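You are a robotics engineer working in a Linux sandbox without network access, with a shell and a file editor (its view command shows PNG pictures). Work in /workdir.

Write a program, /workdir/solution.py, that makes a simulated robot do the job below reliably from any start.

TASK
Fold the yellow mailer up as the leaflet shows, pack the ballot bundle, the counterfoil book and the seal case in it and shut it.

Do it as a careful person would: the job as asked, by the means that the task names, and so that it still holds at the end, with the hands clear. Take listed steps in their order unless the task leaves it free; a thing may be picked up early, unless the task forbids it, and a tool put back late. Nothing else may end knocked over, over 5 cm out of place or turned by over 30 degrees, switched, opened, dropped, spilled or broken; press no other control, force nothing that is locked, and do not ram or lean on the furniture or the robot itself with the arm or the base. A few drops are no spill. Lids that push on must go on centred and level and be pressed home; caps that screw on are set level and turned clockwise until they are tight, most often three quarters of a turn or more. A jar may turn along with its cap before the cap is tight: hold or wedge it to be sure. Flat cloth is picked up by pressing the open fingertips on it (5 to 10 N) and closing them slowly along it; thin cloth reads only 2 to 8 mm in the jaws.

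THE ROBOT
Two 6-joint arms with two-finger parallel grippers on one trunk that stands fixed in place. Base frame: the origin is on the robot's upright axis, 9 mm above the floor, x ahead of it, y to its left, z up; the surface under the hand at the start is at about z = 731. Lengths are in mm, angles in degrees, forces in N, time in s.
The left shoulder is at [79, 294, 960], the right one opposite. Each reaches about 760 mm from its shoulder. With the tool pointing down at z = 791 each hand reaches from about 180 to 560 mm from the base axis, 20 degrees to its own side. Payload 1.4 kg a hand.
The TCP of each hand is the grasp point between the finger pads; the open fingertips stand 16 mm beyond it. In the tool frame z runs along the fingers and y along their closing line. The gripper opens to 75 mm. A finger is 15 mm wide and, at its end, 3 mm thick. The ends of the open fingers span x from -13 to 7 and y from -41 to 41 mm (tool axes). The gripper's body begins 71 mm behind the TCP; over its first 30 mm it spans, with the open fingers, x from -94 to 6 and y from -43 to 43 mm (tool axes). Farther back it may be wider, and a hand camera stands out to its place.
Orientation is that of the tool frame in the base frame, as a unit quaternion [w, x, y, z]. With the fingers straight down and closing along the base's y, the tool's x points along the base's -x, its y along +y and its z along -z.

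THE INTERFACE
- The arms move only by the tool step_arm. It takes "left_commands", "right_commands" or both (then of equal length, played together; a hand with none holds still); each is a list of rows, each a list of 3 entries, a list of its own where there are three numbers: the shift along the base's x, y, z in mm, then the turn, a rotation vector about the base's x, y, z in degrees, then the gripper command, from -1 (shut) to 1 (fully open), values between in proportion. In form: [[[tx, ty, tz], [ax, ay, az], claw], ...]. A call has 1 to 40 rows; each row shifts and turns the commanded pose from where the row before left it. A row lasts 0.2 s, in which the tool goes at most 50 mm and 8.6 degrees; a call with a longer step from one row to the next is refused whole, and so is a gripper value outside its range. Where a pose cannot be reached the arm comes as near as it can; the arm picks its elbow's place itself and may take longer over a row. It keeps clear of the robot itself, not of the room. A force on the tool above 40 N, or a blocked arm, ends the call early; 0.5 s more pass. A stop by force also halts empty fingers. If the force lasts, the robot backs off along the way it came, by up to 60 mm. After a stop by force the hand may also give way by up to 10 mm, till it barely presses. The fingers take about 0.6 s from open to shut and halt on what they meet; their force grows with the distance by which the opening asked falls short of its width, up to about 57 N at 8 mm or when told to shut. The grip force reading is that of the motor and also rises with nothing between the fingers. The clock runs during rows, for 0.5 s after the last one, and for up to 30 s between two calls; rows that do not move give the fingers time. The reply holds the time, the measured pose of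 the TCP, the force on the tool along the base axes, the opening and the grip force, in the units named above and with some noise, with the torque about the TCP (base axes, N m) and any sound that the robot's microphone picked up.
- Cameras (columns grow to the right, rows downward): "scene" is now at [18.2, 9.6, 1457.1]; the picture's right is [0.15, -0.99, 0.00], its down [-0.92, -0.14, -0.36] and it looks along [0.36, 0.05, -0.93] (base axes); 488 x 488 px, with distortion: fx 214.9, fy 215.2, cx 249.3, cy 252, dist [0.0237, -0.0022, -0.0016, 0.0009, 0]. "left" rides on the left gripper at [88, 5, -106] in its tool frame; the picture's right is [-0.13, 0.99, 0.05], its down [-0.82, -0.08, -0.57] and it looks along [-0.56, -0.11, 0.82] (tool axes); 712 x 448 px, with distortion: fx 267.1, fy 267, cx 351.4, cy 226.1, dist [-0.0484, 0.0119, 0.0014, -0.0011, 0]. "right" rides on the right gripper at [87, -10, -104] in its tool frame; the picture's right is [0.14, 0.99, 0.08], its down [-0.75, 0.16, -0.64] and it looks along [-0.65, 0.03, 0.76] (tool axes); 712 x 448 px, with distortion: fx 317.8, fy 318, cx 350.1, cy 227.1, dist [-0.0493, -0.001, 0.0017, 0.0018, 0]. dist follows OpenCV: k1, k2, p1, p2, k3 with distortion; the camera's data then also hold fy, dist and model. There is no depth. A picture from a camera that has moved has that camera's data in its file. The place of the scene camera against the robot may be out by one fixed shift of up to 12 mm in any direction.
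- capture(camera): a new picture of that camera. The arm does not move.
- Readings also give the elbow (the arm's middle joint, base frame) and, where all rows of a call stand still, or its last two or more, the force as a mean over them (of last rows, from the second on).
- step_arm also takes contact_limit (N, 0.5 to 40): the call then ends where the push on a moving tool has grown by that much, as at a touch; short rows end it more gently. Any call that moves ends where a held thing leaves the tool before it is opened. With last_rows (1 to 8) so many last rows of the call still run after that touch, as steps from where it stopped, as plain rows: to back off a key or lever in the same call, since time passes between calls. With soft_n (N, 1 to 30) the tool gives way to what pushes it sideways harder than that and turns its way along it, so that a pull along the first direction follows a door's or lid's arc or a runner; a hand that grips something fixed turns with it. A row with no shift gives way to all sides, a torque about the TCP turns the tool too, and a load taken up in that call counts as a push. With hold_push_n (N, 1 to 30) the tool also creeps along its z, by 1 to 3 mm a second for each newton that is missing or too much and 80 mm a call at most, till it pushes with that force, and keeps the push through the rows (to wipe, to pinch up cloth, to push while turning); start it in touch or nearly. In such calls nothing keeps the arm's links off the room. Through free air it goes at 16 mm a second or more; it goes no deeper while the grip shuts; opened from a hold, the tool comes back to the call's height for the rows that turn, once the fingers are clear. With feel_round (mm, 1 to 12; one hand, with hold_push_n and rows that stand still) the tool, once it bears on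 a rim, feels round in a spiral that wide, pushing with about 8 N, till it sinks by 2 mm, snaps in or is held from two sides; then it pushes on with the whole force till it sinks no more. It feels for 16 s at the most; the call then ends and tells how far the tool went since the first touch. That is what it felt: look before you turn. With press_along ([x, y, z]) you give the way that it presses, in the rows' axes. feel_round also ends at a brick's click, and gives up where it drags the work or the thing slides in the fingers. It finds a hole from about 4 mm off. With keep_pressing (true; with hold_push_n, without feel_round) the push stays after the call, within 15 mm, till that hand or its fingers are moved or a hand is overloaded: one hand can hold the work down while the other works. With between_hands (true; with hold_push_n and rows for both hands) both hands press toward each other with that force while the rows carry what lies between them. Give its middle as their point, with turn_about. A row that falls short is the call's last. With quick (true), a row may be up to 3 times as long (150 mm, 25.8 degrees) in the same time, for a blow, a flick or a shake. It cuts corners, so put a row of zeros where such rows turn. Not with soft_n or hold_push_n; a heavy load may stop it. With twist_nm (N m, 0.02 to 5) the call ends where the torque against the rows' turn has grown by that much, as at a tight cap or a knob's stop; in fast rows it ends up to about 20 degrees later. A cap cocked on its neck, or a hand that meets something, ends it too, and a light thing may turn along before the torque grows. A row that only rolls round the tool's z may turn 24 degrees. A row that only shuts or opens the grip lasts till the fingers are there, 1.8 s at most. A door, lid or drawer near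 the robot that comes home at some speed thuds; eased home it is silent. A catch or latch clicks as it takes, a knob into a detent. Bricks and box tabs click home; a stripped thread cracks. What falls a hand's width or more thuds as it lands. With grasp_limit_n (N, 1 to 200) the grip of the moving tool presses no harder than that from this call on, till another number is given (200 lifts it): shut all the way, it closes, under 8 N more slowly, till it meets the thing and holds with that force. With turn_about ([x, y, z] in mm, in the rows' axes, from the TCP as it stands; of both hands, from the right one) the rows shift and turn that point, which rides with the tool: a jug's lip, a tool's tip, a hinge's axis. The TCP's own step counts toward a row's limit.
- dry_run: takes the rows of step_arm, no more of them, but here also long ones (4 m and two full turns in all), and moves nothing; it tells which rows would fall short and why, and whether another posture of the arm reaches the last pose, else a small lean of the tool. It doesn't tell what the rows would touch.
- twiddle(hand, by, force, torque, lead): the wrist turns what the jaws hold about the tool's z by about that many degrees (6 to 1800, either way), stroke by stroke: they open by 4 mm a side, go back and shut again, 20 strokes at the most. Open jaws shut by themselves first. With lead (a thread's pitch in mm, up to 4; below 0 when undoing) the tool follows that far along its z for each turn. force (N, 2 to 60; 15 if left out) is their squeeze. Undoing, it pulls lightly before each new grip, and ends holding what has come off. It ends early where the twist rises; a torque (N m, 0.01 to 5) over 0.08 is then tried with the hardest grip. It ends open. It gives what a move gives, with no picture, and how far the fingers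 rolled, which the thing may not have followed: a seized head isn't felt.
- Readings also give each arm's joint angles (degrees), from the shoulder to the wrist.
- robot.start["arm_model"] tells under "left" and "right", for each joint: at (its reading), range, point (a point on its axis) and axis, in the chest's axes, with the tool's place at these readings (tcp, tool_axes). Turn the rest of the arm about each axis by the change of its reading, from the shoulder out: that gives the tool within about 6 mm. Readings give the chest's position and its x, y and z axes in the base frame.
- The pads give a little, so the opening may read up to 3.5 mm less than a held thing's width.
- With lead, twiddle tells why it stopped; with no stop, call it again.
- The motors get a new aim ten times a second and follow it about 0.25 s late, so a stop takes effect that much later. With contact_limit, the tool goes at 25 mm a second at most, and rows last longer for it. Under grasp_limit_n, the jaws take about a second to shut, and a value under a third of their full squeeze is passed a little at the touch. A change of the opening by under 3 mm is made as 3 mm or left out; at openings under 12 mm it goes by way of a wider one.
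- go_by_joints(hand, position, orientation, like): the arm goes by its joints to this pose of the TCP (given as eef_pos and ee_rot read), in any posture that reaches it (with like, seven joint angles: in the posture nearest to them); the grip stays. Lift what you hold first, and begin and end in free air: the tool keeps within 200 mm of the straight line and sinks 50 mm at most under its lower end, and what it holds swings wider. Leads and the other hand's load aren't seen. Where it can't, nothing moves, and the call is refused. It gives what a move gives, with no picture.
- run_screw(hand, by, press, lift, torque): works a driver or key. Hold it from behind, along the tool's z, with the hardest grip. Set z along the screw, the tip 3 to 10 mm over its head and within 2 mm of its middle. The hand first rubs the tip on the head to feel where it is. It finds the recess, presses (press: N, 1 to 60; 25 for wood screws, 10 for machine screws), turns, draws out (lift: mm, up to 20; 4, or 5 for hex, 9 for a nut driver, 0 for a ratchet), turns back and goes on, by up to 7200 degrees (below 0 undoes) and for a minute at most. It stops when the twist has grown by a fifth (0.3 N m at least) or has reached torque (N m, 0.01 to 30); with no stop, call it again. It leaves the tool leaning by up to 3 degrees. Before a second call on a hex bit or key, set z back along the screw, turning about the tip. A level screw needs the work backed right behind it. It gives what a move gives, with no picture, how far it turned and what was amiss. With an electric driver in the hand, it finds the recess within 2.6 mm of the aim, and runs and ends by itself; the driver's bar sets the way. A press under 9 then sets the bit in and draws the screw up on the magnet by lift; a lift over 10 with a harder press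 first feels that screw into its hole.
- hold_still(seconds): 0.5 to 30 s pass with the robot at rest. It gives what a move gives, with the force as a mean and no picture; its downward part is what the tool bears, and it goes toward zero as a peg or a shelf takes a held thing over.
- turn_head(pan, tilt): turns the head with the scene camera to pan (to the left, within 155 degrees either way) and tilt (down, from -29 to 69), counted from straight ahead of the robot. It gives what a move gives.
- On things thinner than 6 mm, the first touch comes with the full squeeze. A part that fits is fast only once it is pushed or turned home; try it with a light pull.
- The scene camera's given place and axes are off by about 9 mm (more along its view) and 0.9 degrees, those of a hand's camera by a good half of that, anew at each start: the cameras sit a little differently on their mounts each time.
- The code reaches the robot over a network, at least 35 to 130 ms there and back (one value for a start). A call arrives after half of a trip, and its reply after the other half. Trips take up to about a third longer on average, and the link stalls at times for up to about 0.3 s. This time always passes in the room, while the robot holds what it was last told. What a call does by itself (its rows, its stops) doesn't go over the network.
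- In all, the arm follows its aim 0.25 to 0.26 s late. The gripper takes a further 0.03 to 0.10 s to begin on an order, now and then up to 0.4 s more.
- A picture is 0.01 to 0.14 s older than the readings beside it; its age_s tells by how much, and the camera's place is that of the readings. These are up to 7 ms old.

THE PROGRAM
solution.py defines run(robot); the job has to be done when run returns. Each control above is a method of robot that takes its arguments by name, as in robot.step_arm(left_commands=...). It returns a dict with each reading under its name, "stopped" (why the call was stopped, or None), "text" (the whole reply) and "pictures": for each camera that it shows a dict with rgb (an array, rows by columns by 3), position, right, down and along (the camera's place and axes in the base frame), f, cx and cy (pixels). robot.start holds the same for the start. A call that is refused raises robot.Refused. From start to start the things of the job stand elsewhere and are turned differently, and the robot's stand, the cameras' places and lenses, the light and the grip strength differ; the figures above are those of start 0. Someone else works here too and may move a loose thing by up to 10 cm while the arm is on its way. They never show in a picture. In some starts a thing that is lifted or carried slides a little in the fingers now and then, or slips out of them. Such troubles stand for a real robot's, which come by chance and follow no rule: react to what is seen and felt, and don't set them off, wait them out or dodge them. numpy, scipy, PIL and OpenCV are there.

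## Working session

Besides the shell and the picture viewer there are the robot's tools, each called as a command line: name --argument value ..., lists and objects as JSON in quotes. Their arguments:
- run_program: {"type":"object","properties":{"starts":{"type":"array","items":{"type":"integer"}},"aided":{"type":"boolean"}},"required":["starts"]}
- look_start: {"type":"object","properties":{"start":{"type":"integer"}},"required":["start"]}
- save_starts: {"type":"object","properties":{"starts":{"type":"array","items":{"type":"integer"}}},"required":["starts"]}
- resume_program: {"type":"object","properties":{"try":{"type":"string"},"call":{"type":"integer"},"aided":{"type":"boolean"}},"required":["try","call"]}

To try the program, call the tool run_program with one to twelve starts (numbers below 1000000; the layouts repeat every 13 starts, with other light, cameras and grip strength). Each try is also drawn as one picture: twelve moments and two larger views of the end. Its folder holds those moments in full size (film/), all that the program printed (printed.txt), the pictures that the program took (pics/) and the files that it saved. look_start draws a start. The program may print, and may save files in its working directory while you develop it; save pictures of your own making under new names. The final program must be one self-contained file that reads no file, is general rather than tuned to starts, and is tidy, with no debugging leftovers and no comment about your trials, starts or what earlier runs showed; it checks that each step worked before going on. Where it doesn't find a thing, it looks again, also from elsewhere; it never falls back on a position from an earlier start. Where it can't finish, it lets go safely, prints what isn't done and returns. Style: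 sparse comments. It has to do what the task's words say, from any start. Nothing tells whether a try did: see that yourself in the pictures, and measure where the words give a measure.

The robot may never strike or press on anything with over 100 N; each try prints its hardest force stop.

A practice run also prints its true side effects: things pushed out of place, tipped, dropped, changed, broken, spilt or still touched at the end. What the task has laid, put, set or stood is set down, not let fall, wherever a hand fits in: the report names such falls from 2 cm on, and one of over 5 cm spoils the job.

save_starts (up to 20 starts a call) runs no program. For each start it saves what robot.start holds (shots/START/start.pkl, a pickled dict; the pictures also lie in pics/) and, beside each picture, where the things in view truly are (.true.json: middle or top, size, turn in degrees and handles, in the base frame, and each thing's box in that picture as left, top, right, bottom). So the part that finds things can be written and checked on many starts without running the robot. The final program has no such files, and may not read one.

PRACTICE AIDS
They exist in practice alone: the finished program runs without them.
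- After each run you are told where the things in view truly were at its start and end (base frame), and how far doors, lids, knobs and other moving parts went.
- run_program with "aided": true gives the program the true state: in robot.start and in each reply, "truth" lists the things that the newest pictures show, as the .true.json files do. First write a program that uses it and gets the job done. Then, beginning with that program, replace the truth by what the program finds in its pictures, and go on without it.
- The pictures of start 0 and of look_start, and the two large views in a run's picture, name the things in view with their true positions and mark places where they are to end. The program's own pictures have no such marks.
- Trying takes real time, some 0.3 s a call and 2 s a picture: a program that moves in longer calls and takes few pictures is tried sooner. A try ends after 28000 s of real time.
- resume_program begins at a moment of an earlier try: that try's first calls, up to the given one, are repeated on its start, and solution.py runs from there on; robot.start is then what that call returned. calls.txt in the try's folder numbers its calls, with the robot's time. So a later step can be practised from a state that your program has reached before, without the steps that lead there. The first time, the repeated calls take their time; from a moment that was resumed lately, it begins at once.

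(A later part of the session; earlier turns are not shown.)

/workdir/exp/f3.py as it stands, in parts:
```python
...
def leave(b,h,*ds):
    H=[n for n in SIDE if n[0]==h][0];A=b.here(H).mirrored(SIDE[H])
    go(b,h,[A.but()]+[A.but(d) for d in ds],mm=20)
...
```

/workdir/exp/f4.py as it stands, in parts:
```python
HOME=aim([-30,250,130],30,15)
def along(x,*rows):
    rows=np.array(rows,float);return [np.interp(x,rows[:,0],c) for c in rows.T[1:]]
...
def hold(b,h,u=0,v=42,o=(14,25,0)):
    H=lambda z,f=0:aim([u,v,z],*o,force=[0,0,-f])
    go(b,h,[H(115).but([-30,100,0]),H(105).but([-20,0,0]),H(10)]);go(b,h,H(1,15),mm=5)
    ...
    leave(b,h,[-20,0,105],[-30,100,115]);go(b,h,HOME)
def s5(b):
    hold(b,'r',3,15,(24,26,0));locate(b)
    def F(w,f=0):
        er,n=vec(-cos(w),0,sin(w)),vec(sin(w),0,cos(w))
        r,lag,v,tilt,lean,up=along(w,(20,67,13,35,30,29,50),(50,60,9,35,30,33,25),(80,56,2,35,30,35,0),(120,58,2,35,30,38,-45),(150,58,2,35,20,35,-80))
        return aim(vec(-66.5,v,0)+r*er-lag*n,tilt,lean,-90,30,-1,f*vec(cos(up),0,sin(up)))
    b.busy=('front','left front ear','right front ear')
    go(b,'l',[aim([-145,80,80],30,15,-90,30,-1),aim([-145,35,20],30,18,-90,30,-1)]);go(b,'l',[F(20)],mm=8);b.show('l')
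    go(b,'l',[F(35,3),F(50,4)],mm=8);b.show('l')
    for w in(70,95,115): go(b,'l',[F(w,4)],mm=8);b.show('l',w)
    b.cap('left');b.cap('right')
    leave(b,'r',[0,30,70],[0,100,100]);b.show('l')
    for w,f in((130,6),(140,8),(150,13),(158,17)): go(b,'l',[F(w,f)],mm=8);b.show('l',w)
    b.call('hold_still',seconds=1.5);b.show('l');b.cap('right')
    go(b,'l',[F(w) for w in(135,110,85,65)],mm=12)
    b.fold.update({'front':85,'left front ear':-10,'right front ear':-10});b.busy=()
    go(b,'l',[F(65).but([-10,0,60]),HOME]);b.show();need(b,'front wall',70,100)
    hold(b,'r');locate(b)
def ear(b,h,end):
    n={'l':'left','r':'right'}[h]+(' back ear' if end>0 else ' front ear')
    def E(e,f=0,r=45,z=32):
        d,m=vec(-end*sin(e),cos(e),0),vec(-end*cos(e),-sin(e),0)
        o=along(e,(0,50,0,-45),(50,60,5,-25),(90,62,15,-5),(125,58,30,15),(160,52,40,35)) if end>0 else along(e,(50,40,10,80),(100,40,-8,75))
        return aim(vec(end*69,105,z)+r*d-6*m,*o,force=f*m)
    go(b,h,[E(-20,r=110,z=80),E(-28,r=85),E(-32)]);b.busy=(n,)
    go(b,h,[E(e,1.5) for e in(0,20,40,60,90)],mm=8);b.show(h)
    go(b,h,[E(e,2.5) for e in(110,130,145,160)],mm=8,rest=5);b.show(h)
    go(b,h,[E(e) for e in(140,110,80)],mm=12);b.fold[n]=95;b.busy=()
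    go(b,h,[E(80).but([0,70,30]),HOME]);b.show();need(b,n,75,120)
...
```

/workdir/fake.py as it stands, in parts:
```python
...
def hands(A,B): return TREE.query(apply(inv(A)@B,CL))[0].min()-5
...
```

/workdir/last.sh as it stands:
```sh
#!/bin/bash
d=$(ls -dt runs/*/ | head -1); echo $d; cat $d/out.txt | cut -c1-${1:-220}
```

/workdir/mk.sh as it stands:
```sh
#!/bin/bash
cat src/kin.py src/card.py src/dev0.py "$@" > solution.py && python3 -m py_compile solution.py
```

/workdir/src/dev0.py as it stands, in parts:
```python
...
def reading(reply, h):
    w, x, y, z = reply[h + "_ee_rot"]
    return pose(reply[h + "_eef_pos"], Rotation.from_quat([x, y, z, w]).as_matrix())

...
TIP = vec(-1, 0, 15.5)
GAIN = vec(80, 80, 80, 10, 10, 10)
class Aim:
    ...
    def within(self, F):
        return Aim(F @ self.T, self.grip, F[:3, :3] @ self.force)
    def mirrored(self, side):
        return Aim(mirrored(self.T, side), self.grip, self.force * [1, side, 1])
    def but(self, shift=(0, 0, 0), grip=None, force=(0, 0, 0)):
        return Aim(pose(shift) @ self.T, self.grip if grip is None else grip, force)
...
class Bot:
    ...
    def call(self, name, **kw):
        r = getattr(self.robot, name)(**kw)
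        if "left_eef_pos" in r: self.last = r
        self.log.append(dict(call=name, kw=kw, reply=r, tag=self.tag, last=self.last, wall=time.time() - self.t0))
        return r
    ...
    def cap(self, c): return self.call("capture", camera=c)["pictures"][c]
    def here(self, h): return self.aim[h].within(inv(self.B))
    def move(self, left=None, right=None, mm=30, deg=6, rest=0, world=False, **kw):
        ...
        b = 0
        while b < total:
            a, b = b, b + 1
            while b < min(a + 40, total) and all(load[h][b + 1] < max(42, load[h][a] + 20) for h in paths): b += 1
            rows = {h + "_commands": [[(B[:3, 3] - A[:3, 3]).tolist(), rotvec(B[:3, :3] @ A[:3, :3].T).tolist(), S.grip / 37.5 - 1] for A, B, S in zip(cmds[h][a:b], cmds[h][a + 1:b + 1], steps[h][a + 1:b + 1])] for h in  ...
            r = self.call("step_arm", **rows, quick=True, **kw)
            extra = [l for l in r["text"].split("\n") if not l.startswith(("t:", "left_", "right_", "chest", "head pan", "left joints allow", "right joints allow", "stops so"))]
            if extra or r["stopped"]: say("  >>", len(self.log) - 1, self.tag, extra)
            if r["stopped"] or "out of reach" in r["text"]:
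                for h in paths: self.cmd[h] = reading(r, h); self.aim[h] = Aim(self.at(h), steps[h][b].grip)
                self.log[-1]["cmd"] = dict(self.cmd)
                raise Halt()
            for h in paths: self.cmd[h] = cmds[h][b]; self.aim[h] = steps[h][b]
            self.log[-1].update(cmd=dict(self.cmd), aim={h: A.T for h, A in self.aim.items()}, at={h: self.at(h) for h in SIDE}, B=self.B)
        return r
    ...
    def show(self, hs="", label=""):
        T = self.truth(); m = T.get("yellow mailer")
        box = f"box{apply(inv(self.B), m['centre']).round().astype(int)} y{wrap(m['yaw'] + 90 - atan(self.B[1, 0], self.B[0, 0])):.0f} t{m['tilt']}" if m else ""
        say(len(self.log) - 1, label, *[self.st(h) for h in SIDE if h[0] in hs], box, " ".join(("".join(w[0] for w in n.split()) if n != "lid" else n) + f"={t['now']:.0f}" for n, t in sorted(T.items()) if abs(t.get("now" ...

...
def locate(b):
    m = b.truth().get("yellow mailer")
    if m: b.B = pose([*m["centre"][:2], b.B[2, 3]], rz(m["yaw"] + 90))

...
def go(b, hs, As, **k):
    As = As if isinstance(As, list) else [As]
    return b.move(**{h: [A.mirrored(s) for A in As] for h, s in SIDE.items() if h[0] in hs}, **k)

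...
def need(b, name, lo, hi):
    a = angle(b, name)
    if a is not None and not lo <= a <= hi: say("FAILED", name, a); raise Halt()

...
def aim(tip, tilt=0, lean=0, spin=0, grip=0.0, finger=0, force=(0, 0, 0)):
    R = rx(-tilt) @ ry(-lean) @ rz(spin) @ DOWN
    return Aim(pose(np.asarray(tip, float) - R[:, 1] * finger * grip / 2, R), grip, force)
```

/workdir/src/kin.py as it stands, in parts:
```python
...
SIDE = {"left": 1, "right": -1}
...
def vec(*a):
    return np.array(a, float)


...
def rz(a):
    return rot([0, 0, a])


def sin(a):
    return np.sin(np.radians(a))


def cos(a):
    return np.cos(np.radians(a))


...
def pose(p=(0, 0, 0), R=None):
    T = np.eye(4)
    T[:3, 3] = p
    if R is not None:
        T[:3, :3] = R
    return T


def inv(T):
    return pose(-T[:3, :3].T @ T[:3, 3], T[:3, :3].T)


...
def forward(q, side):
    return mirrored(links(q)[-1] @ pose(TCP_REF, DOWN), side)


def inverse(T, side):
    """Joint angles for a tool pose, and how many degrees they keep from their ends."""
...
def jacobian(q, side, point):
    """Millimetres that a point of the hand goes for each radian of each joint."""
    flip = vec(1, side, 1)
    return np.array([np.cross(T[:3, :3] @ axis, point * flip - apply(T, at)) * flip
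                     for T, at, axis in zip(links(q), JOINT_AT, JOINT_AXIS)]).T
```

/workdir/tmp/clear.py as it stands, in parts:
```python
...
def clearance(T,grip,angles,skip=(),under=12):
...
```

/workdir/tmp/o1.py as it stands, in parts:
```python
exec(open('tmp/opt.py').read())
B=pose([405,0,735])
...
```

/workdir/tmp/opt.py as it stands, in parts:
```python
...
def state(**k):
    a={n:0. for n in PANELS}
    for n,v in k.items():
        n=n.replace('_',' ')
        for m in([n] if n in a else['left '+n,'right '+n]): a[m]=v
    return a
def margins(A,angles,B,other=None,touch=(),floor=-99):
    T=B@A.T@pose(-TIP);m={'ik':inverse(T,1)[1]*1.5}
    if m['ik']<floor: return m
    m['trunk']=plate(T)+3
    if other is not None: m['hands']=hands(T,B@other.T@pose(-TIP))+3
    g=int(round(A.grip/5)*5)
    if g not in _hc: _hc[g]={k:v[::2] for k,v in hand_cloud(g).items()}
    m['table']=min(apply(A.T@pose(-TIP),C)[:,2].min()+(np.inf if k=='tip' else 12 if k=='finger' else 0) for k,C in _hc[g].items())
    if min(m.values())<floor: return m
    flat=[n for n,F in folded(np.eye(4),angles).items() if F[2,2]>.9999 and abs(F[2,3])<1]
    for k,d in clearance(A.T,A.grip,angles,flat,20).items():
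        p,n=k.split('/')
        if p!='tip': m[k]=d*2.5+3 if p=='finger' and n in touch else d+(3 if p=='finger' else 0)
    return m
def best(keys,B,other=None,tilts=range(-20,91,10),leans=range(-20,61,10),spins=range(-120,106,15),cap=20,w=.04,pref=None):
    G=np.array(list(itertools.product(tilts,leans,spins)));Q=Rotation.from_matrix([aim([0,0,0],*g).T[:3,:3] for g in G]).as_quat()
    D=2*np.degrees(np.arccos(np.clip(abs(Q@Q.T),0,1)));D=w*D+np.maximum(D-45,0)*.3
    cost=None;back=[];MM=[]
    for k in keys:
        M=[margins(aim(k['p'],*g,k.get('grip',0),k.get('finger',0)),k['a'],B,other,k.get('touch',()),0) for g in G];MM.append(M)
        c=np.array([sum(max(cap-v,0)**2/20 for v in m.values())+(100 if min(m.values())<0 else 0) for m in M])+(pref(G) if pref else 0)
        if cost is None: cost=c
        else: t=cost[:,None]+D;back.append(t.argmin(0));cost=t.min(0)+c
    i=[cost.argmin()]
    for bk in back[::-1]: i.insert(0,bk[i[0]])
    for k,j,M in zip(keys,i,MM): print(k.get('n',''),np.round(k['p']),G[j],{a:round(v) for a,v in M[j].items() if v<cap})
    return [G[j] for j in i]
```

resume_program --try "037_start0" --call 56 --aided true

```text
start 0: the program ran to its end; ended at 154 s after 28 calls; force stops 0; side effects: returns front is still touched; picture: runs/041_start0/film.png
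truly, at the start (base frame, mm): yellow mailer middle [376.0, -17.0, 733.0], turned -98.0 degrees; ballot bundle middle [529.0, 334.0, 739.0], turned 98.0 degrees; yellow mailer inside top [380.0, -18.0, 734.0], turned -98.0 degrees; counterfoil book middle [549.0, -268.0, 739.0], turned 46.0 degrees; seal case middle [283.0, 393.0, 739.0], turned 85.0 degrees; yellow mailer left inner wall middle [406.0, 205.0, 733.0], turned to 0.0 degrees (shut 90.0, open 0.0); yellow mailer left wall top middle [401.0, 166.0, 733.0], turned to 0.0 degrees (shut 90.0, open 0.0); yellow mailer left front ear middle [294.0, 130.0, 733.0], turned to -0.0 degrees (shut 90.0, open 0.0); yellow mailer left outer wall middle [396.0, 126.0, 733.0], turned to 0.0 degrees (shut 90.0, open 0.0); yellow mailer left back ear middle [495.0, 103.0, 733.0], turned to 0.0 degrees (shut 90.0, open 0.0); yellow mailer front wall middle [275.0, -4.0, 733.0], turned to 0.0 degrees (shut 90.0, open 0.0); yellow mailer right inner wall middle [347.0, -240.0, 733.0], turned to 0.0 degrees (shut 90.0, open 0.0); yellow mailer right wall top middle [352.0, -201.0, 733.0], turned to 0.0 degrees (shut 90.0, open 0.0); yellow mailer back wall middle [479.0, -31.0, 733.0], turned to 0.0 degrees (shut 90.0, open 0.0); yellow mailer left lid wing middle [596.0, 79.0, 733.0], turned to 0.0 degrees (shut 90.0, open 0.0); yellow mailer right outer wall middle [357.0, -161.0, 733.0], turned to -0.0 degrees (shut 90.0, open 0.0)
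truly, at the end (base frame, mm): yellow mailer middle [477.0, 2.0, 733.0], turned -97.0 degrees; ballot bundle middle [529.0, 334.0, 739.0], turned 98.0 degrees; yellow mailer inside top [481.0, 2.0, 735.0], turned -97.0 degrees; counterfoil book middle [549.0, -268.0, 739.0], turned 46.0 degrees; seal case middle [283.0, 393.0, 739.0], turned 85.0 degrees; yellow mailer front wall middle [380.0, 15.0, 751.0], turned to 29.5 degrees (shut 90.0, open 0.0); yellow mailer left front ear middle [398.0, 149.0, 751.0], turned to 0.0 degrees (shut 90.0, open 0.0); yellow mailer right front ear middle [364.0, -119.0, 751.0], turned to 0.2 degrees (shut 90.0, open 0.0); yellow mailer right outer wall middle [459.0, -142.0, 733.0], turned to -0.0 degrees (shut 90.0, open 0.0); yellow mailer right wall top middle [454.0, -181.0, 733.0], turned to 0.3 degrees (shut 90.0, open 0.0); yellow mailer left outer wall middle [495.0, 146.0, 733.0], turned to 0.0 degrees (shut 90.0, open 0.0); yellow mailer right inner wall middle [449.0, -220.0, 733.0], turned to 0.3 degrees (shut 90.0, open 0.0); yellow mailer right back ear middle [540.0, -142.0, 765.0], turned to -8.4 degrees (shut 90.0, open 0.0); yellow mailer right lid wing middle [564.0, -134.0, 866.0], turned to 1.3 degrees (shut 90.0, open 0.0); yellow mailer left wall top middle [501.0, 186.0, 733.0], turned to 0.2 degrees (shut 90.0, open 0.0); yellow mailer back wall middle [553.0, -7.0, 768.0], turned to 74.3 degrees (shut 90.0, open 0.0)
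truly, parts that move: yellow mailer left inner wall turns from 90 (shut) to 0 (open) degrees: 0 at the start, 0 to 0 on the way, -0 at the end; yellow mailer left wall top turns from 90 (shut) to 0 (open) degrees: 0 at the start, 0 to 0.2 on the way, 0.2 at the end; yellow mailer left front ear turns from 90 (shut) to 0 (open) degrees: -0 at the start, -0 to -0 on the way, 0 at the end; yellow mailer left outer wall turns from 90 (shut) to 0 (open) degrees: 0 at the start, 0 to 0 on the way, 0 at the end; yellow mailer left back ear turns from 90 (shut) to 0 (open) degrees: 0 at the start, -8.4 to 0 on the way, -8.4 at the end; yellow mailer front wall turns from 90 (shut) to 0 (open) degrees: 0 at the start, 0 to 70.8 on the way, 29.5 at the end; yellow mailer right inner wall turns from 90 (shut) to 0 (open) degrees: 0 at the start, 0 to 0.3 on the way, 0.3 at the end; yellow mailer right wall top turns from 90 (shut) to 0 (open) degrees: 0 at the start, 0 to 0.3 on the way, 0.3 at the end
```

```bash
cd /workdir && ./last.sh 220; python3 sheet.py 041_start0 3 0.6
```

```text
runs/041_start0/
-- 5
63  l[-121.5   39.5   15. ] e[-0.7  0.9 -2. ] F[1 0 2] box[0 0 0] y0 t0 bw=77 fw=21 lbe=-8 lid=1 rbe=-8
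64  l[-90.1  38.1  54.8] e[ 9.3 -1.   7.5] F[-3  1 -1] box[0 0 0] y0 t0 bw=77 fw=55 lbe=-8 lid=1 rbe=-8
65 70 l[-77.6  41.8  59.5] e[ 0.2  2.6 -0.2] F[-4  0 -3] box[3 2 0] y-1 t0 bw=77 fw=62 lbe=-8 lid=1 rbe=-8
66 95 l[-60.1  43.8  54.9] e[-8.7  4.4 -9.5] F[-5  1 -1] box[9 2 0] y-3 t0 bw=77 fw=71 lbe=-8 rbe=-8
67 115 l[-49.7  47.   43.3] e[-17.6   7.5 -17.8] F[-5  0 -1] box[15  3  0] y-5 t0 bw=76 fw=70 lbe=-8 rbe=-8
70  l[-34.7  45.7  52.4] e[-2.7  6.1 -8.8] F[-1  1  1] box[47 -9 11] y-10 t9 bw=75 fw=38 rbe=-8 rlw=1
71 130 l[-24.7  52.9  39. ] e[ -5.9  13.8 -14.8] F[-1  1  0] box[61 -9  6] y-12 t5 bw=75 fw=38 rbe=-8 rlw=1
72 140 l[-27.8  58.   21.1] e[-16.5  19.5 -25.8] F[-1  2  1] box[64 -9  0] y-13 t0 bw=75 fw=38 rbe=-8 rlw=1
75 150 l[-30.1  59.5   9.8] e[-25.2  21.6 -29.1] F[0 0 5] box[73 -4  0] y-9 t0 bw=74 fw=25 rbe=-8 rlw=1
77 158 l[-28.1  57.6   6.5] e[-26.9  19.6 -25.2] F[-6  2 15] box[81 -1  0] y-6 t0 bw=74 fw=20 rbe=-8 rlw=1
78  l[-28.1  57.7   6.5] e[-27.   19.7 -25.2] F[-7  1 14] box[81 -1  0] y-6 t0 bw=74 fw=20 rbe=-8 rlw=1
  >> 81  ['stopped in row 6 (left hand): the held thing left the tool; the commanded pose is now the measured one']
84 HALT l[-29.2  53.5  23.3] e[0. 0. 0.] F[ 0  0 -2] r[   1.8 -116.   101.1] e[-1.2 -1.   0.1] F[ 1  1 -1] box[78  1  0] y-5 t0 bw=74 fw=30 rbe=-8 rlw=1
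wall 42
runs/041_start0 (538, 1281, 3)
```

View /workdir/tmp/a.png

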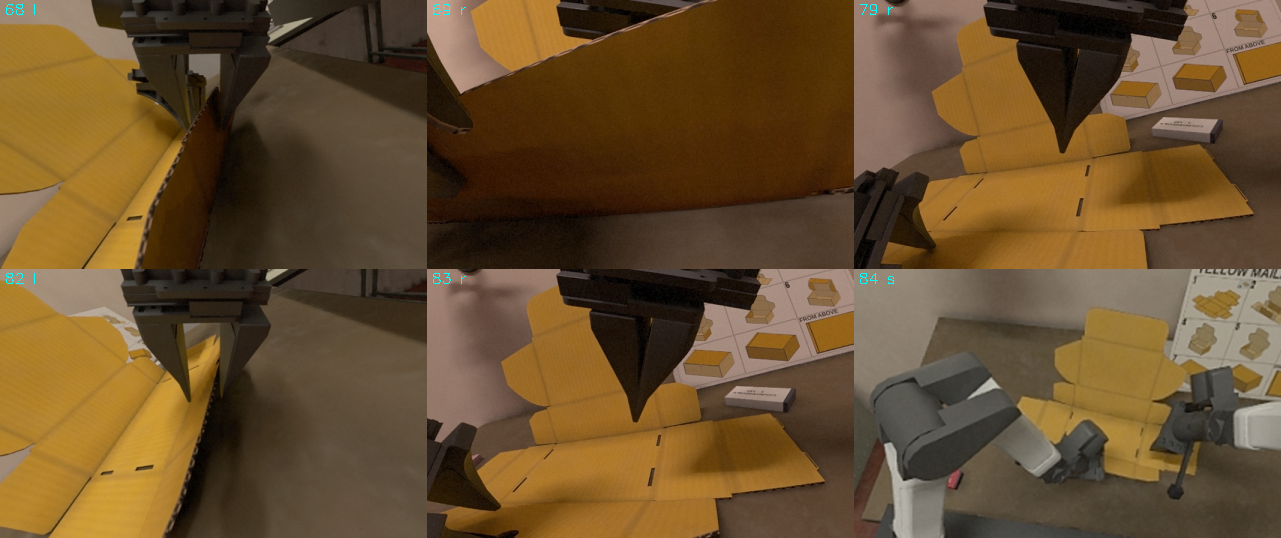

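```bash
cd /workdir && python3 - <<'E'
s=open('src/dev0.py').read()
s+='''

def braced(b, h, As, gain=1.0, **k):
    H, O = ("left", "right")[::1 if h == "l" else -1]
    As = [A.mirrored(SIDE[H]) for A in As]
    S = b.here(O)
    return b.move(**{H: As, O: [S.but(force=[*-gain * A.force[:2], S.force[2]]) for A in As]}, **k)
'''
s=s.replace('''            if r["stopped"] or "out of reach" in r["text"]:
''','''            if r["stopped"] and "left the tool" in r["text"]:
                b = a + int(r["text"].split("stopped in row ")[1].split()[0]) - 1
                for h in paths: cmds[h][b] = reading(r, h)
                continue
            if r["stopped"] or "out of reach" in r["text"]:
''')
open('src/dev0.py','w').write(s)
s=open('exp/f4.py').read()
s=s.replace("go(b,'l',[F(35,3),F(50,4)],mm=8);b.show('l')","braced(b,'l',[F(35,3),F(50,4)],mm=8);b.show('lr')")
s=s.replace("for w in(70,95,115): go(b,'l',[F(w,4)],mm=8);b.show('l',w)","for w in(70,95,120): braced(b,'l',[F(w,5)],mm=8);b.show('lr',w)\n    need(b,'front wall',105,180)")
s=s.replace("go(b,h,[E(e,1.5) for","braced(b,h,[E(e,1.5) for").replace("go(b,h,[E(e,2.5) for","braced(b,h,[E(e,2.5) for").replace("go(b,h,[E(e) for e in(140","braced(b,h,[E(e) for e in(140")
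open('exp/f4.py','w').write(s)
E
./mk.sh exp/f3.py exp/f4.py && python3 fake.py 57 | head -8; grep -h "left the tool" -r runs/041_start0/calls.txt | head; python3 - <<'E'
import pickle
L=pickle.load(open('/workdir/runs/041_start0/log.pkl','rb'))
print(L[81]['reply']['text'])
E
```

```text
call 65 left {'plate/left wing': 6}
call 67 left {'tip/left front ear': 1}
call 67 right {'tip/right front ear': 0, 'finger/right front ear': 9}
call 68 left {'plate/left wing': 7}
call 76 {'left plate': 9}
call 80 {'hands': 9}
call 81 {'hands': 4}
call 82 {'hands': 6}
t: 154.1
left_eef_pos: [363.1, 62.2, 769.5]
left_ee_rot: [0.301, 0.645, 0.7, 0.056]
left_ft_force: [0.3, 0.0, -1.5]
left_ft_torque: [0.05, 0.01, -0.03]
left_opening: 30.0
left_finger_force: 0.5
left_joint angles: [45.9, 27.3, 0.0, 134.6, -16.8, 98.0, -41.9]
left_elbow: [157.9, 198.9, 1195.1]
right_eef_pos: [383.5, -113.1, 849.6]
right_ee_rot: [0.232, 0.04, 0.947, 0.216]
right_ft_force: [1.3, 0.9, -0.7]
right_ft_torque: [0.03, -0.07, -0.02]
right_opening: 0.0
right_finger_force: 44.0
right_joint angles: [21.7, 10.7, 0.0, 131.9, 2.0, 78.8, 30.1]
right_elbow: [124.0, -274.0, 1219.1]
left joints allow a turn about the tool's z of: [70.0, -170.0]
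chest position: [0.0, 0.0, 960.0]
chest axes: [[1.0, 0.0, 0.0], [0.0, 1.0, 0.0], [0.0, 0.0, 1.0]]
head pan, tilt: [8.5, 68.8]
stopped in row 6 (left hand): the held thing left the tool; the commanded pose is now the measured one
```

resume_program --try "037_start0" --call 56 --aided true

```text
start 0: the program ran to its end; ended at 141 s after 14 calls; force stops 0; side effects: returns is still touched; returns front is still touched; picture: runs/042_start0/film.png
truly, at the start (base frame, mm): yellow mailer middle [376.0, -17.0, 733.0], turned -98.0 degrees; ballot bundle middle [529.0, 334.0, 739.0], turned 98.0 degrees; yellow mailer inside top [380.0, -18.0, 734.0], turned -98.0 degrees; counterfoil book middle [549.0, -268.0, 739.0], turned 46.0 degrees; seal case middle [283.0, 393.0, 739.0], turned 85.0 degrees; yellow mailer left inner wall middle [406.0, 205.0, 733.0], turned to 0.0 degrees (shut 90.0, open 0.0); yellow mailer left wall top middle [401.0, 166.0, 733.0], turned to 0.0 degrees (shut 90.0, open 0.0); yellow mailer left front ear middle [294.0, 130.0, 733.0], turned to -0.0 degrees (shut 90.0, open 0.0); yellow mailer left outer wall middle [396.0, 126.0, 733.0], turned to 0.0 degrees (shut 90.0, open 0.0); yellow mailer left back ear middle [495.0, 103.0, 733.0], turned to 0.0 degrees (shut 90.0, open 0.0); yellow mailer front wall middle [275.0, -4.0, 733.0], turned to 0.0 degrees (shut 90.0, open 0.0); yellow mailer right inner wall middle [347.0, -240.0, 733.0], turned to 0.0 degrees (shut 90.0, open 0.0); yellow mailer right wall top middle [352.0, -201.0, 733.0], turned to 0.0 degrees (shut 90.0, open 0.0); yellow mailer back wall middle [479.0, -31.0, 733.0], turned to 0.0 degrees (shut 90.0, open 0.0); yellow mailer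 left lid wing middle [596.0, 79.0, 733.0], turned to 0.0 degrees (shut 90.0, open 0.0); yellow mailer right outer wall middle [357.0, -161.0, 733.0], turned to -0.0 degrees (shut 90.0, open 0.0)
truly, at the end (base frame, mm): yellow mailer middle [401.0, 5.0, 733.0], turned -93.0 degrees; ballot bundle middle [529.0, 334.0, 739.0], turned 98.0 degrees; seal case middle [283.0, 393.0, 739.0], turned 85.0 degrees; yellow mailer front wall middle [343.0, 8.0, 768.0], turned to 103.7 degrees (shut 90.0, open 0.0); yellow mailer left front ear middle [350.0, 143.0, 767.0], turned to 0.0 degrees (shut 90.0, open 0.0); yellow mailer back wall middle [476.0, 2.0, 769.0], turned to 77.1 degrees (shut 90.0, open 0.0); yellow mailer right front ear middle [336.0, -127.0, 767.0], turned to 0.2 degrees (shut 90.0, open 0.0); yellow mailer right outer wall middle [394.0, -139.0, 733.0], turned to 0.0 degrees (shut 90.0, open 0.0); yellow mailer left outer wall middle [409.0, 150.0, 733.0], turned to 0.0 degrees (shut 90.0, open 0.0); yellow mailer right back ear middle [473.0, -133.0, 766.0], turned to -8.4 degrees (shut 90.0, open 0.0); yellow mailer left wall top middle [411.0, 190.0, 733.0], turned to 0.2 degrees (shut 90.0, open 0.0); yellow mailer right wall top middle [392.0, -179.0, 733.0], turned to 0.3 degrees (shut 90.0, open 0.0); yellow mailer left back ear middle [487.0, 136.0, 766.0], turned to -8.4 degrees (shut 90.0, open 0.0); yellow mailer lid middle [498.0, 0.0, 867.0], turned to 0.6 degrees (shut 90.0, open 0.0); yellow mailer left lid wing middle [494.0, 123.0, 870.0], turned to 22.7 degrees (shut 90.0, open 0.0); yellow mailer right lid wing middle [491.0, -124.0, 868.0], turned to 1.3 degrees (shut 90.0, open 0.0)
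truly, parts that move: yellow mailer left inner wall turns from 90 (shut) to 0 (open) degrees: 0 at the start, 0 to 0 on the way, -0 at the end; yellow mailer left wall top turns from 90 (shut) to 0 (open) degrees: 0 at the start, 0 to 0.2 on the way, 0.2 at the end; yellow mailer left front ear turns from 90 (shut) to 0 (open) degrees: -0 at the start, -0 to -0 on the way, 0 at the end; yellow mailer left outer wall turns from 90 (shut) to 0 (open) degrees: 0 at the start, 0 to 0 on the way, 0 at the end; yellow mailer left back ear turns from 90 (shut) to 0 (open) degrees: 0 at the start, -8.4 to 0 on the way, -8.4 at the end; yellow mailer front wall turns from 90 (shut) to 0 (open) degrees: 0 at the start, 0 to 103.7 on the way, 103.7 at the end; yellow mailer right inner wall turns from 90 (shut) to 0 (open) degrees: 0 at the start, 0 to 0.3 on the way, 0.3 at the end; yellow mailer right wall top turns from 90 (shut) to 0 (open) degrees: 0 at the start, 0 to 0.3 on the way, 0.3 at the end
```

```bash
cd /workdir && ./last.sh 220
```

```text
runs/042_start0/
-- 5
63  l[-121.6   39.8   15. ] e[-0.8  1.2 -2. ] F[0 0 2] box[0 0 0] y0 t0 bw=77 fw=21 lbe=-8 lid=1 rbe=-8 rlw=1
64  l[-89.9  38.9  54.8] e[ 9.5 -0.2  7.5] F[-2  1 -5] r[ -4.6 -17.6   2.3] e[-7.6 -2.6  1.3] F[-2 -4 17] box[0 0 0] y0 t0 bw=77 fw=55 lbe=-8 lid=1 rbe=-8
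65 70 l[-73.8  41.4  62.1] e[4.  2.2 2.4] F[-3  0 -2] r[ -3.1 -16.    2.5] e[-6.1 -1.   1.5] F[ 0 -2 14] box[2 1 0] y-1 t0 bw=77 fw=68 lbe=-8 lid=1 rbe=-8
66 95 l[-47.9  40.9  64.6] e[3.5 1.5 0.2] F[-4  3  1] r[ -3.1 -15.9   2.4] e[-6.1 -0.9  1.4] F[-1 -4 14] box[2 1 0] y-1 t0 bw=77 fw=94 lbe=-8 lid=1 rbe=-8
67 120 l[-41.4  45.5  46.8] e[-13.9   5.8 -12.4] F[-9  2  7] r[ -2.8 -16.2   2.2] e[-5.8 -1.2  1.2] F[-1 -3 16] box[2 1 0] y-1 t0 bw=77 fw=104 lbe=-8 lid=1 rbe=-8
FAILED front wall 103.7
70 HALT l[-41.4  45.5  46.8] e[-13.9   5.8 -12.4] F[-9  2  7] r[ -2.8 -16.2   2.2] e[-5.8 -1.2  1.2] F[-1 -3 16] box[2 1 0] y-1 t0 bw=77 fw=104 lbe=-8 llw=23 lid=1 rbe=-8 rlw=1
wall 21
```

```bash
cd /workdir && cat tmp/clear.py && cat > tmp/who.py <<'E'
# what is near what at a logged call:  who.py run call [call...]
exec(open('tmp/opt.py').read())
L=pickle.load(open(f'runs/{sys.argv[1]}/log.pkl','rb'))
NM={'front wall':'front','back wall':'back','lid':'lid','tuck flap':'tuck'}
for h in SIDE: NM.update({f'{h} {a}':f'{h} {b}' for a,b in(('front ear','front ear'),('back ear','back ear'),('outer wall','outer'),('wall top','top'),('inner wall','inner'),('lid wing','wing'))})
a=state()
for i,e in enumerate(L):
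    for t in e['reply'].get('truth',[]):
        n=t['name'].replace('yellow mailer ','')
        if n in NM: a[NM[n]]=t['now']
        elif n=='yellow mailer': m=t
    if str(i) in sys.argv[2:]:
        B=pose([*m['centre'][:2],e['B'][2,3]],rz(m['yaw']+90))
        for h in SIDE:
            T=inv(B)@e['at'][h]
            print(i,h,T[:3,3],'z',T[:3,2].round(2),{k:round(v) for k,v in clearance(T,e['last'][h+'_opening'],a,(),12).items()})
        print(' hands',round(hands(*[e['at'][h]@pose(-TIP) for h in SIDE])))
E
python3 tmp/who.py 042_start0 66 67; python3 sheet.py 042_start0 3 0.6
```

```text
def hand_cloud(grip):
    parts={}
    F=[]
    for z in np.arange(16,-63,-4.):
        x0=np.interp(-z,[-16,25,42,52],[-7,-45,-70,-98]);t=np.interp(-z,[-16,50],[3,25]);i=np.interp(-z,[-16,50],[0,4])
        for s in(1,-1):
            for x in np.linspace(x0,5,max(2,int((5-x0)/5))): F+=[(x,s*(grip/2+i),z),(x,s*(grip/2+t),z)]
            for y in np.linspace(i,t,5): F+=[(x0,s*(grip/2+y),z),(5,s*(grip/2+y),z)]
    F=np.array(F);parts['tip']=F[F[:,2]>0];parts['finger']=F[F[:,2]<=0]
    def box(lo,hi):
        g=np.stack(np.meshgrid(*[np.linspace(a,b,max(2,int((b-a)/5))) for a,b in zip(lo,hi)]),-1).reshape(-1,3)
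        return g[(np.isclose(g,lo)|np.isclose(g,hi)).any(1)]
    parts['plate']=box([-96,-43,-80],[6,43,-62])
    parts['motor']=np.array([(-44+30*cos(a),30*sin(a),z) for a in range(0,360,15) for z in range(-200,-80,8)])
    parts['cam']=np.vstack([box([78,-22,-135],[112,22,-100]),box([-14,-10,-122],[80,10,-112])])
    return parts
_hc={}
def panel_dist(P,poly):
    a=poly[:,:2];d=np.roll(a,-1,0)-a;w=P[:,None,:2]-a
    t=np.clip((w*d).sum(-1)/(d*d).sum(-1),0,1);e=np.linalg.norm(w-t[...,None]*d,axis=-1).min(1)
    cross=((a[:,1]>P[:,None,1])!=((a+d)[:,1]>P[:,None,1]))&(w[...,0]<d[:,0]*w[...,1]/np.where(d[:,1]==0,1,d[:,1]))
    return np.hypot(np.where(cross.sum(1)%2==1,0,e),P[:,2])-1.5
def clearance(T,grip,angles,skip=(),under=12):
    g=int(round(grip/5)*5)
    if g not in _hc: _hc[g]=hand_cloud(g)
    out={}
    for n,F in folded(np.eye(4),angles).items():
        if n in skip: continue
        M=inv(F)@T@pose(-TIP)
        for k,C in _hc[g].items():
            P=apply(M,C);P=P[abs(P[:,2])<under+2]
            if len(P):
                d=panel_dist(P,PANELS[n][3]).min()
                if d<under: out[k+'/'+n]=d
    return out
66 left [-50.6  39.   64.6] z [ 0.6 -0.4 -0.7] {'tip/front': -1, 'finger/front': 9}
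66 right [ -4.7 -17.1   2.4] z [ 0.4  0.4 -0.8] {'tip/bottom': -1, 'finger/bottom': 8, 'plate/front': 11}
 hands 11
67 left [-44.1  43.6  46.8] z [ 0.6 -0.4 -0.7] {'tip/front': -1, 'finger/front': 2}
67 right [ -4.5 -17.4   2.2] z [ 0.4  0.4 -0.8] {'tip/bottom': -1, 'finger/bottom': 8, 'finger/front': 7, 'plate/front': -1, 'plate/right front ear': 12}
 hands 5
runs/042_start0 (269, 1281, 3)
```

View /workdir/tmp/a.png

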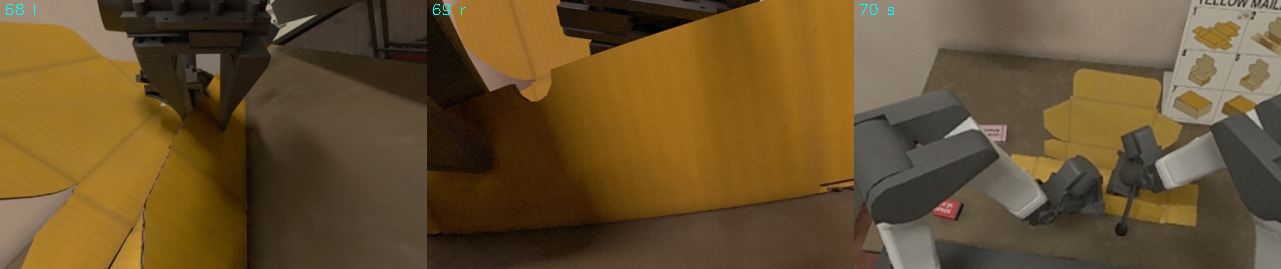

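```bash
cd /workdir && cat > tmp/o2.py <<'E'
exec(open('tmp/opt.py').read())
B=pose([400,0,735])
res=[]
for u in (15,22):
 for g in itertools.product((20,27,34,40),(0,5,10),(-100,-90,-75,-60,-40)):
  m=[margins(aim([u,15,1],*g),state(back=84,front=w),B) for w in (90,115,135)]
  res.append((min(min(x.values()) for x in m),u,g))
res.sort(reverse=True)
for r in res[:25]: print(r)
for p,g in(([18,15,1],(34,5,-90)),([18,15,1],(27,5,-90)),([18,15,1],(34,10,-75))):
  print(p,g,[{k:round(v) for k,v in margins(aim(p,*g),state(back=84,front=w),B).items() if v<20} for w in (90,125,135,150)])
  O=aim(p,*g).mirrored(-1)
  K=[]
  for w,r,lag in((21,67,13),(50,60,9),(80,56,2),(105,56,2),(130,56,2)):
    K.append(dict(n=w,p=vec(-66.5,40,0)+r*vec(-cos(w),0,sin(w))-lag*vec(sin(w),0,cos(w)),a=state(back=84,front=w,left_wing=23),touch=('front',),grip=30,finger=-1))
  best(K,B,O,spins=range(-110,-70,10),tilts=range(10,46,5),leans=range(15,61,5),pref=lambda G:abs(G[:,2]+90)*.1)
E
python3 tmp/o2.py
```

```text
(np.float64(9.313124851138603), 15, (20, 0, -90))
(np.float64(8.351625387961747), 15, (20, 0, -100))
(np.float64(8.054043976796912), 22, (20, 0, -100))
(np.float64(7.650389472033858), 22, (20, 0, -90))
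(np.float64(7.62054729668376), 22, (27, 0, -100))
(np.float64(7.509005673097546), 22, (20, 5, -90))
(np.float64(7.236889404716578), 22, (27, 0, -90))
(np.float64(7.166307505599654), 22, (20, 5, -100))
(np.float64(7.071485321410101), 15, (27, 0, -90))
(np.float64(7.066545346821918), 22, (34, 0, -100))
(np.float64(6.975722521978895), 15, (27, 0, -100))
(np.float64(6.727439024968255), 22, (27, 5, -90))
(np.float64(6.716939764721822), 22, (34, 0, -90))
(np.float64(6.45305556679242), 15, (34, 0, -90))
(np.float64(6.329362835401392), 15, (40, 0, -90))
(np.float64(6.192378421399319), 22, (40, 0, -90))
(np.float64(5.952286090681284), 22, (34, 5, -90))
(np.float64(5.910905723540608), 22, (27, 5, -100))
(np.float64(5.396223144498268), 15, (34, 0, -100))
(np.float64(4.556261222358151), 22, (34, 5, -100))
(np.float64(4.3619834040139525), 22, (40, 5, -90))
(np.float64(3.0915959666746975), 15, (40, 0, -100))
(np.float64(2.990723554053581), 22, (20, 10, -75))
(np.float64(2.389223602418582), 15, (20, 10, -75))
(np.float64(2.370991292109875), 15, (20, 5, -90))
[18, 15, 1] (34, 5, -90) [{'plate/back': 18, 'plate/lid': 19}, {'plate/front': 1, 'plate/back': 18, 'plate/lid': 19, 'cam/left front ear': 13}, {'finger/front': 19, 'plate/front': 9, 'plate/back': 18, 'plate/lid': 19, 'cam/left front ear': 4}, {'finger/front': 12, 'plate/back': 18, 'plate/lid': 19, 'cam/left front ear': 7}]
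21 [-134.   40.   12.] [ 35  30 -90] {'trunk': 17, 'finger/front': 19}
50 [-112.   40.   40.] [ 40  35 -90] {}
80 [-78.  40.  55.] [ 40  35 -90] {}
105 [-54.  40.  55.] [ 40  35 -90] {}
130 [-32.  40.  44.] [ 45  30 -90] {}
[18, 15, 1] (27, 5, -90) [{'plate/back': 18, 'plate/lid': 19}, {'plate/front': 5, 'plate/back': 18, 'plate/lid': 19, 'cam/left front ear': 14}, {'finger/front': 16, 'plate/front': 14, 'plate/back': 18, 'plate/lid': 19, 'cam/left front ear': 13}, {'finger/front': 13, 'plate/back': 18, 'plate/lid': 19}]
21 [-134.   40.   12.] [ 35  30 -90] {'trunk': 17, 'finger/front': 19}
50 [-112.   40.   40.] [ 45  40 -90] {'ik': 19}
80 [-78.  40.  55.] [ 45  45 -90] {'hands': 19}
105 [-54.  40.  55.] [ 40  60 -90] {'finger/front': 20}
130 [-32.  40.  44.] [ 40  55 -90] {'hands': 16}
[18, 15, 1] (34, 10, -75) [{'plate/lid': 8, 'cam/left front ear': 10}, {'plate/front': 3, 'plate/lid': 8, 'cam/left front ear': -1}, {'finger/front': 18, 'plate/front': 11, 'plate/lid': 8, 'cam/left front ear': -1}, {'finger/front': 10, 'plate/lid': 8, 'cam/left front ear': 5}]
21 [-134.   40.   12.] [ 35  30 -90] {'trunk': 17, 'finger/front': 19}
50 [-112.   40.   40.] [ 45  35 -90] {}
80 [-78.  40.  55.] [ 45  35 -90] {'hands': 18}
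105 [-54.  40.  55.] [ 45  30 -90] {}
130 [-32.  40.  44.] [ 45  30 -90] {}
```

```bash
cd /workdir && cat > tmp/o2.py <<'E'
exec(open('tmp/opt.py').read())
B=pose([400,0,735])
for p,g in(([20,45,1],(12,0,-90)),([20,55,1],(10,0,-90))):
  print(p,g,[{k:round(v) for k,v in margins(aim(p,*g),state(back=84,front=w),B).items() if v<20} for w in (90,105,115,125,135,150)])
  O=aim(p,*g).mirrored(-1)
  for grip in (0,25):
   K=[]
   for w,r,lag in((21,67,13),(50,60,9),(80,56,2),(105,56,2),(130,56,2),(150,56,2)):
    K.append(dict(n=w,p=vec(-66.5,35,0)+r*vec(-cos(w),0,sin(w))-lag*vec(sin(w),0,cos(w)),a=state(back=84,front=w,left_wing=23),touch=('front',),grip=grip,finger=-1))
   best(K,B,O,spins=range(-110,20,15),tilts=range(10,61,10),leans=range(15,61,9))
E
python3 tmp/o2.py
```

```text
[20, 45, 1] (12, 0, -90) [{'plate/back': 10, 'plate/lid': 10}, {'plate/back': 10, 'plate/lid': 10}, {'plate/front': 15, 'plate/back': 10, 'plate/lid': 10}, {'plate/front': 16, 'plate/back': 10, 'plate/lid': 10}, {'finger/front': 20, 'plate/back': 10, 'plate/lid': 10}, {'finger/front': 12, 'plate/back': 10, 'plate/lid': 10}]
21 [-134.   35.   12.] [ 30  24 -80] {'trunk': 14, 'finger/front': 10}
50 [-112.   35.   40.] [ 40  33 -95] {'trunk': 20, 'finger/front': 17}
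80 [-78.  35.  55.] [ 40  42 -80] {'hands': 19, 'finger/front': 18}
105 [-54.  35.  55.] [ 30  42 -65] {'hands': 20}
130 [-32.  35.  44.] [ 30  42 -65] {'hands': 18}
150 [-19.  35.  30.] [ 30  42 -65] {'hands': 9}
21 [-134.   35.   12.] [ 40  24 -95] {'finger/front': 17}
50 [-112.   35.   40.] [ 40  42 -95] {'trunk': 18}
80 [-78.  35.  55.] [ 20  60 -80] {'finger/front': 17}
105 [-54.  35.  55.] [ 20  60 -65] {}
130 [-32.  35.  44.] [ 20  51 -65] {'hands': 16}
150 [-19.  35.  30.] [ 20  51 -65] {'hands': 10}
[20, 55, 1] (10, 0, -90) [{'plate/back': 11, 'plate/lid': 10}, {'plate/back': 11, 'plate/lid': 10}, {'plate/front': 16, 'plate/back': 11, 'plate/lid': 10}, {'plate/front': 16, 'plate/back': 11, 'plate/lid': 10}, {'finger/front': 19, 'plate/back': 11, 'plate/lid': 10}, {'finger/front': 12, 'plate/back': 11, 'plate/lid': 10}]
21 [-134.   35.   12.] [ 30  24 -80] {'trunk': 14, 'finger/front': 10}
50 [-112.   35.   40.] [ 40  33 -95] {'trunk': 20, 'finger/front': 17}
80 [-78.  35.  55.] [ 40  42 -80] {'finger/front': 18}
105 [-54.  35.  55.] [ 40  42 -80] {}
130 [-32.  35.  44.] [ 40  42 -80] {'hands': 20}
150 [-19.  35.  30.] [ 40  33 -80] {'hands': 11}
21 [-134.   35.   12.] [ 40  24 -95] {'finger/front': 17}
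50 [-112.   35.   40.] [ 40  33 -95] {'hands': 20}
80 [-78.  35.  55.] [ 30  42 -80] {'hands': 19, 'finger/front': 19}
105 [-54.  35.  55.] [ 30  60 -80] {}
130 [-32.  35.  44.] [ 30  60 -80] {'hands': 19}
150 [-19.  35.  30.] [ 30  51 -80] {'hands': 13}
```

```bash
cd /workdir && python3 - <<'E'
s=open('exp/f4.py').read()
a=s.index('def s5(b):');e=s.index('def ear(')
s=s[:a]+'''def s5(b):
    hold(b,'r',19,50,(12,2,-90));locate(b)
    def F(w,f=0):
        er,n=vec(-cos(w),0,sin(w)),vec(sin(w),0,cos(w))
        r,lag,v,tilt,lean,up=along(w,(20,67,13,35,35,26,50),(50,60,9,35,38,33,25),(80,56,2,35,38,40,0),(120,58,2,35,35,40,-40),(150,58,2,35,25,38,-75))
        return aim(vec(-66.5,v,0)+r*er-lag*n,tilt,lean,-85,0,-1,f*vec(cos(up),-.3*cos(up),sin(up)))
    b.busy=('front','left front ear','right front ear')
    go(b,'l',[aim([-145,80,80],30,15,-90),aim([-145,35,20],33,18,-90)]);go(b,'l',[F(20)],mm=8);b.show('l')
    braced(b,'l',[F(35,3),F(50,4)],.8,mm=8);b.show('lr')
    for w in(70,95,120,135): braced(b,'l',[F(w,5)],.8,mm=8);b.show('lr',w)
    need(b,'front wall',120,180)
    for w,f in((143,9),(150,13),(158,17)): braced(b,'l',[F(w,f)],.5,mm=8);b.show('l',w)
    b.call('hold_still',seconds=1.5);b.show('l');b.cap('right')
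    braced(b,'l',[F(w) for w in(135,110,85,65)],mm=12)
    b.fold.update({'front':85,'left front ear':-10,'right front ear':-10});b.busy=()
    go(b,'l',[F(65).but([-10,0,60]),HOME]);b.show();need(b,'front wall',70,100);locate(b)
'''+s[e:]
open('exp/f4.py','w').write(s)
E
./mk.sh exp/f3.py exp/f4.py && python3 fake.py 69
```

```text
call 74 {'left plate': 1}
call 75 {'left plate': 0}
call 76 {'left plate': 7}
call 78 {'hands': 5}
call 79 {'hands': 3}
call 80 {'hands': -1}
call 81 {'hands': -2}
call 82 {'hands': -1}
call 83 {'hands': -2}
call 84 {'hands': 5}
call 85 {'hands': 3}
call 86 {'hands': -3}
call 87 {'hands': 2}
call 88 {'hands': -1}
call 89 {'hands': 5}
call 90 {'hands': 3}
call 91 {'hands': -1}
call 94 {'hands': 1}
call 95 {'hands': -1}
call 98 left {'finger/left back ear': 2}
call 106 left {'tip/left front ear': 9, 'finger/left front ear': 5}
call 109 left {'finger/front': 10}
call 125 left {'finger/left wing': 8}
call 126 left {'finger/left wing': 7, 'tip/left front ear': -1, 'finger/left front ear': 0}
call 129 left {'tip/left front ear': 5, 'finger/left wing': 7}
call 130 left {'tip/left front ear': 8, 'finger/left wing': 7}
call 131 left {'tip/left front ear': 9, 'finger/left wing': 7}
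call 132 left {'tip/left front ear': -1, 'finger/left wing': 9, 'finger/left front ear': 0, 'tip/left back ear': 5, 'finger/left back ear': 2}
call 133 left {'tip/left front ear': -1, 'finger/left front ear': -1, 'tip/left back ear': 5, 'finger/left back ear': 2}
call 134 left {'tip/left front ear': 4, 'finger/left front ear': 5, 'tip/left back ear': 7, 'finger/left back ear': 6, 'finger/left wing': 7}

time 227 calls 138
```

```bash
cd /workdir && python3 - <<'E'
s=open('tmp/opt.py').read()
s=s.replace("def margins(A,","""def commanded(A,side):
    q=inverse(A.T@pose(-TIP),side)[0];J=jacobian(q,side,A.T[:3,3])
    return forward(q+np.degrees(J.T@A.force/1000/GAIN),side) if A.force.any() else A.T@pose(-TIP)
def margins(A,""")
s=s.replace("T=B@A.T@pose(-TIP);m=","T=commanded(A.within(B),1);m=").replace("hands(T,B@other.T@pose(-TIP))","hands(T,commanded(other.within(B),-1))")
s=s.replace("k.get('finger',0))","k.get('finger',0),k.get('f',(0,0,0)))")
open('tmp/opt.py','w').write(s)
E
cat > tmp/o2.py <<'E'
exec(open('tmp/opt.py').read())
B=pose([400,0,735])
for p,g in(([19,55,1],(15,2,-90)),([19,65,1],(15,2,-90))):
  print(p,g,[{k:round(v) for k,v in margins(aim(p,*g),state(back=84,front=w),B).items() if v<20} for w in (90,105,115,125,135,150)])
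  O=aim(p,*g,force=[-3,0,-14]).mirrored(-1)
  for grip in (0,):
   K=[]
   for w,r,lag,f in((21,67,13,(0,0,0)),(50,60,9,(3,-1,2)),(80,56,2,(5,-1,0)),(105,56,2,(5,-1,-1)),(130,56,2,(3,-1,-5)),(150,56,2,(3,0,-15))):
    K.append(dict(n=w,f=f,p=vec(-66.5,38,0)+r*vec(-cos(w),0,sin(w))-lag*vec(sin(w),0,cos(w)),a=state(back=84,front=w,left_wing=23),touch=('front',),grip=grip,finger=-1))
   best(K,B,O,spins=range(-110,20,15),tilts=range(20,71,10),leans=range(15,61,9))
E
python3 tmp/o2.py
```

```text
[19, 55, 1] (15, 2, -90) [{'plate/back': 14, 'plate/lid': 14, 'plate/left wing': 19}, {'plate/front': 20, 'plate/back': 14, 'plate/lid': 14, 'plate/left wing': 19}, {'plate/front': 11, 'plate/back': 14, 'plate/lid': 14, 'plate/left wing': 19}, {'plate/front': 13, 'plate/back': 14, 'plate/lid': 14, 'plate/left wing': 19}, {'finger/front': 17, 'plate/back': 14, 'plate/lid': 14, 'plate/left wing': 19}, {'finger/front': 10, 'plate/back': 14, 'plate/lid': 14, 'plate/left wing': 19}]
21 [-134.   38.   12.] [ 30  24 -80] {'trunk': 14, 'finger/front': 10}
50 [-112.   38.   40.] [ 30  42 -95] {'trunk': 19}
80 [-78.  38.  55.] [  30   42 -110] {}
105 [-54.  38.  55.] [  40   24 -110] {'hands': 15, 'finger/front': 18}
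130 [-32.  38.  44.] [  40   24 -110] {}
150 [-19.  38.  30.] [  40   24 -110] {}
[19, 65, 1] (15, 2, -90) [{'plate/back': 14, 'plate/lid': 14, 'plate/left wing': 15}, {'plate/front': 20, 'plate/back': 14, 'plate/lid': 14, 'plate/left wing': 15}, {'plate/front': 11, 'plate/back': 14, 'plate/lid': 14, 'plate/left wing': 15}, {'plate/front': 13, 'plate/back': 14, 'plate/lid': 14, 'plate/left wing': 15}, {'finger/front': 17, 'plate/back': 14, 'plate/lid': 14, 'plate/left wing': 15}, {'finger/front': 10, 'plate/back': 14, 'plate/lid': 14, 'plate/left wing': 15}]
21 [-134.   38.   12.] [ 20  24 -80] {'trunk': 14, 'finger/front': 10}
50 [-112.   38.   40.] [ 30  42 -95] {'trunk': 19}
80 [-78.  38.  55.] [  40   42 -110] {}
105 [-54.  38.  55.] [  40   33 -110] {}
130 [-32.  38.  44.] [  40   33 -110] {}
150 [-19.  38.  30.] [  40   33 -110] {}
```

```bash
cd /workdir && python3 - <<'E'
s=open('exp/f4.py').read()
s=s.replace("hold(b,'r',19,50,(12,2,-90))","hold(b,'r',19,62,(15,2,-90))")
s=s.replace("r,lag,v,tilt,lean,up=along(w,(20,67,13,35,35,26,50),(50,60,9,35,38,33,25),(80,56,2,35,38,40,0),(120,58,2,35,35,40,-40),(150,58,2,35,25,38,-75))",
"r,lag,v,tilt,lean,spin,up=along(w,(20,67,13,38,30,23,-85,50),(50,60,9,38,32,36,-95,25),(80,56,2,38,38,38,-110,0),(120,58,2,38,40,30,-110,-40),(150,58,2,38,36,28,-110,-75))").replace("tilt,lean,-85,0,-1","tilt,lean,spin,0,-1")
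s=s.replace("aim([-145,80,80],30,15,-90),aim([-145,35,20],33,18,-90)","aim([-145,80,70],30,12,-90),aim([-145,38,20],30,15,-90)")
s=s.replace("need(b,'front wall',70,100);locate(b)","need(b,'front wall',70,100);locate(b)\n    leave(b,'r',[-20,0,90]);H=lambda z,f=0:aim([0,42,z],14,25,force=[0,0,-f])\n    go(b,'r',[H(90),H(10)]);go(b,'r',H(1,15),mm=5);locate(b)")
open('exp/f4.py','w').write(s)
E
./mk.sh exp/f3.py exp/f4.py && python3 fake.py 69 | head -20
```

```text
call 74 {'left plate': 4}
call 75 {'left plate': 5}
call 76 {'left plate': 11}
call 80 {'hands': 11}
call 81 {'hands': 5}
call 100 right {'plate/lid': 10}
call 107 left {'finger/left back ear': 2}
call 115 left {'tip/left front ear': 9, 'finger/left front ear': 5}
call 118 left {'finger/front': 10}
call 134 left {'finger/left wing': 8}
call 135 left {'finger/left wing': 7, 'tip/left front ear': -1, 'finger/left front ear': 0}
call 138 left {'tip/left front ear': 5, 'finger/left wing': 7}
call 139 left {'tip/left front ear': 8, 'finger/left wing': 7}
call 140 left {'tip/left front ear': 9, 'finger/left wing': 7}
call 141 left {'tip/left front ear': -1, 'finger/left wing': 9, 'finger/left front ear': 0, 'tip/left back ear': 5, 'finger/left back ear': 2}
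call 142 left {'tip/left front ear': -1, 'finger/left front ear': -1, 'tip/left back ear': 5, 'finger/left back ear': 2}
call 143 left {'tip/left front ear': 4, 'finger/left front ear': 5, 'tip/left back ear': 7, 'finger/left back ear': 6, 'finger/left wing': 7}

time 241 calls 147
```

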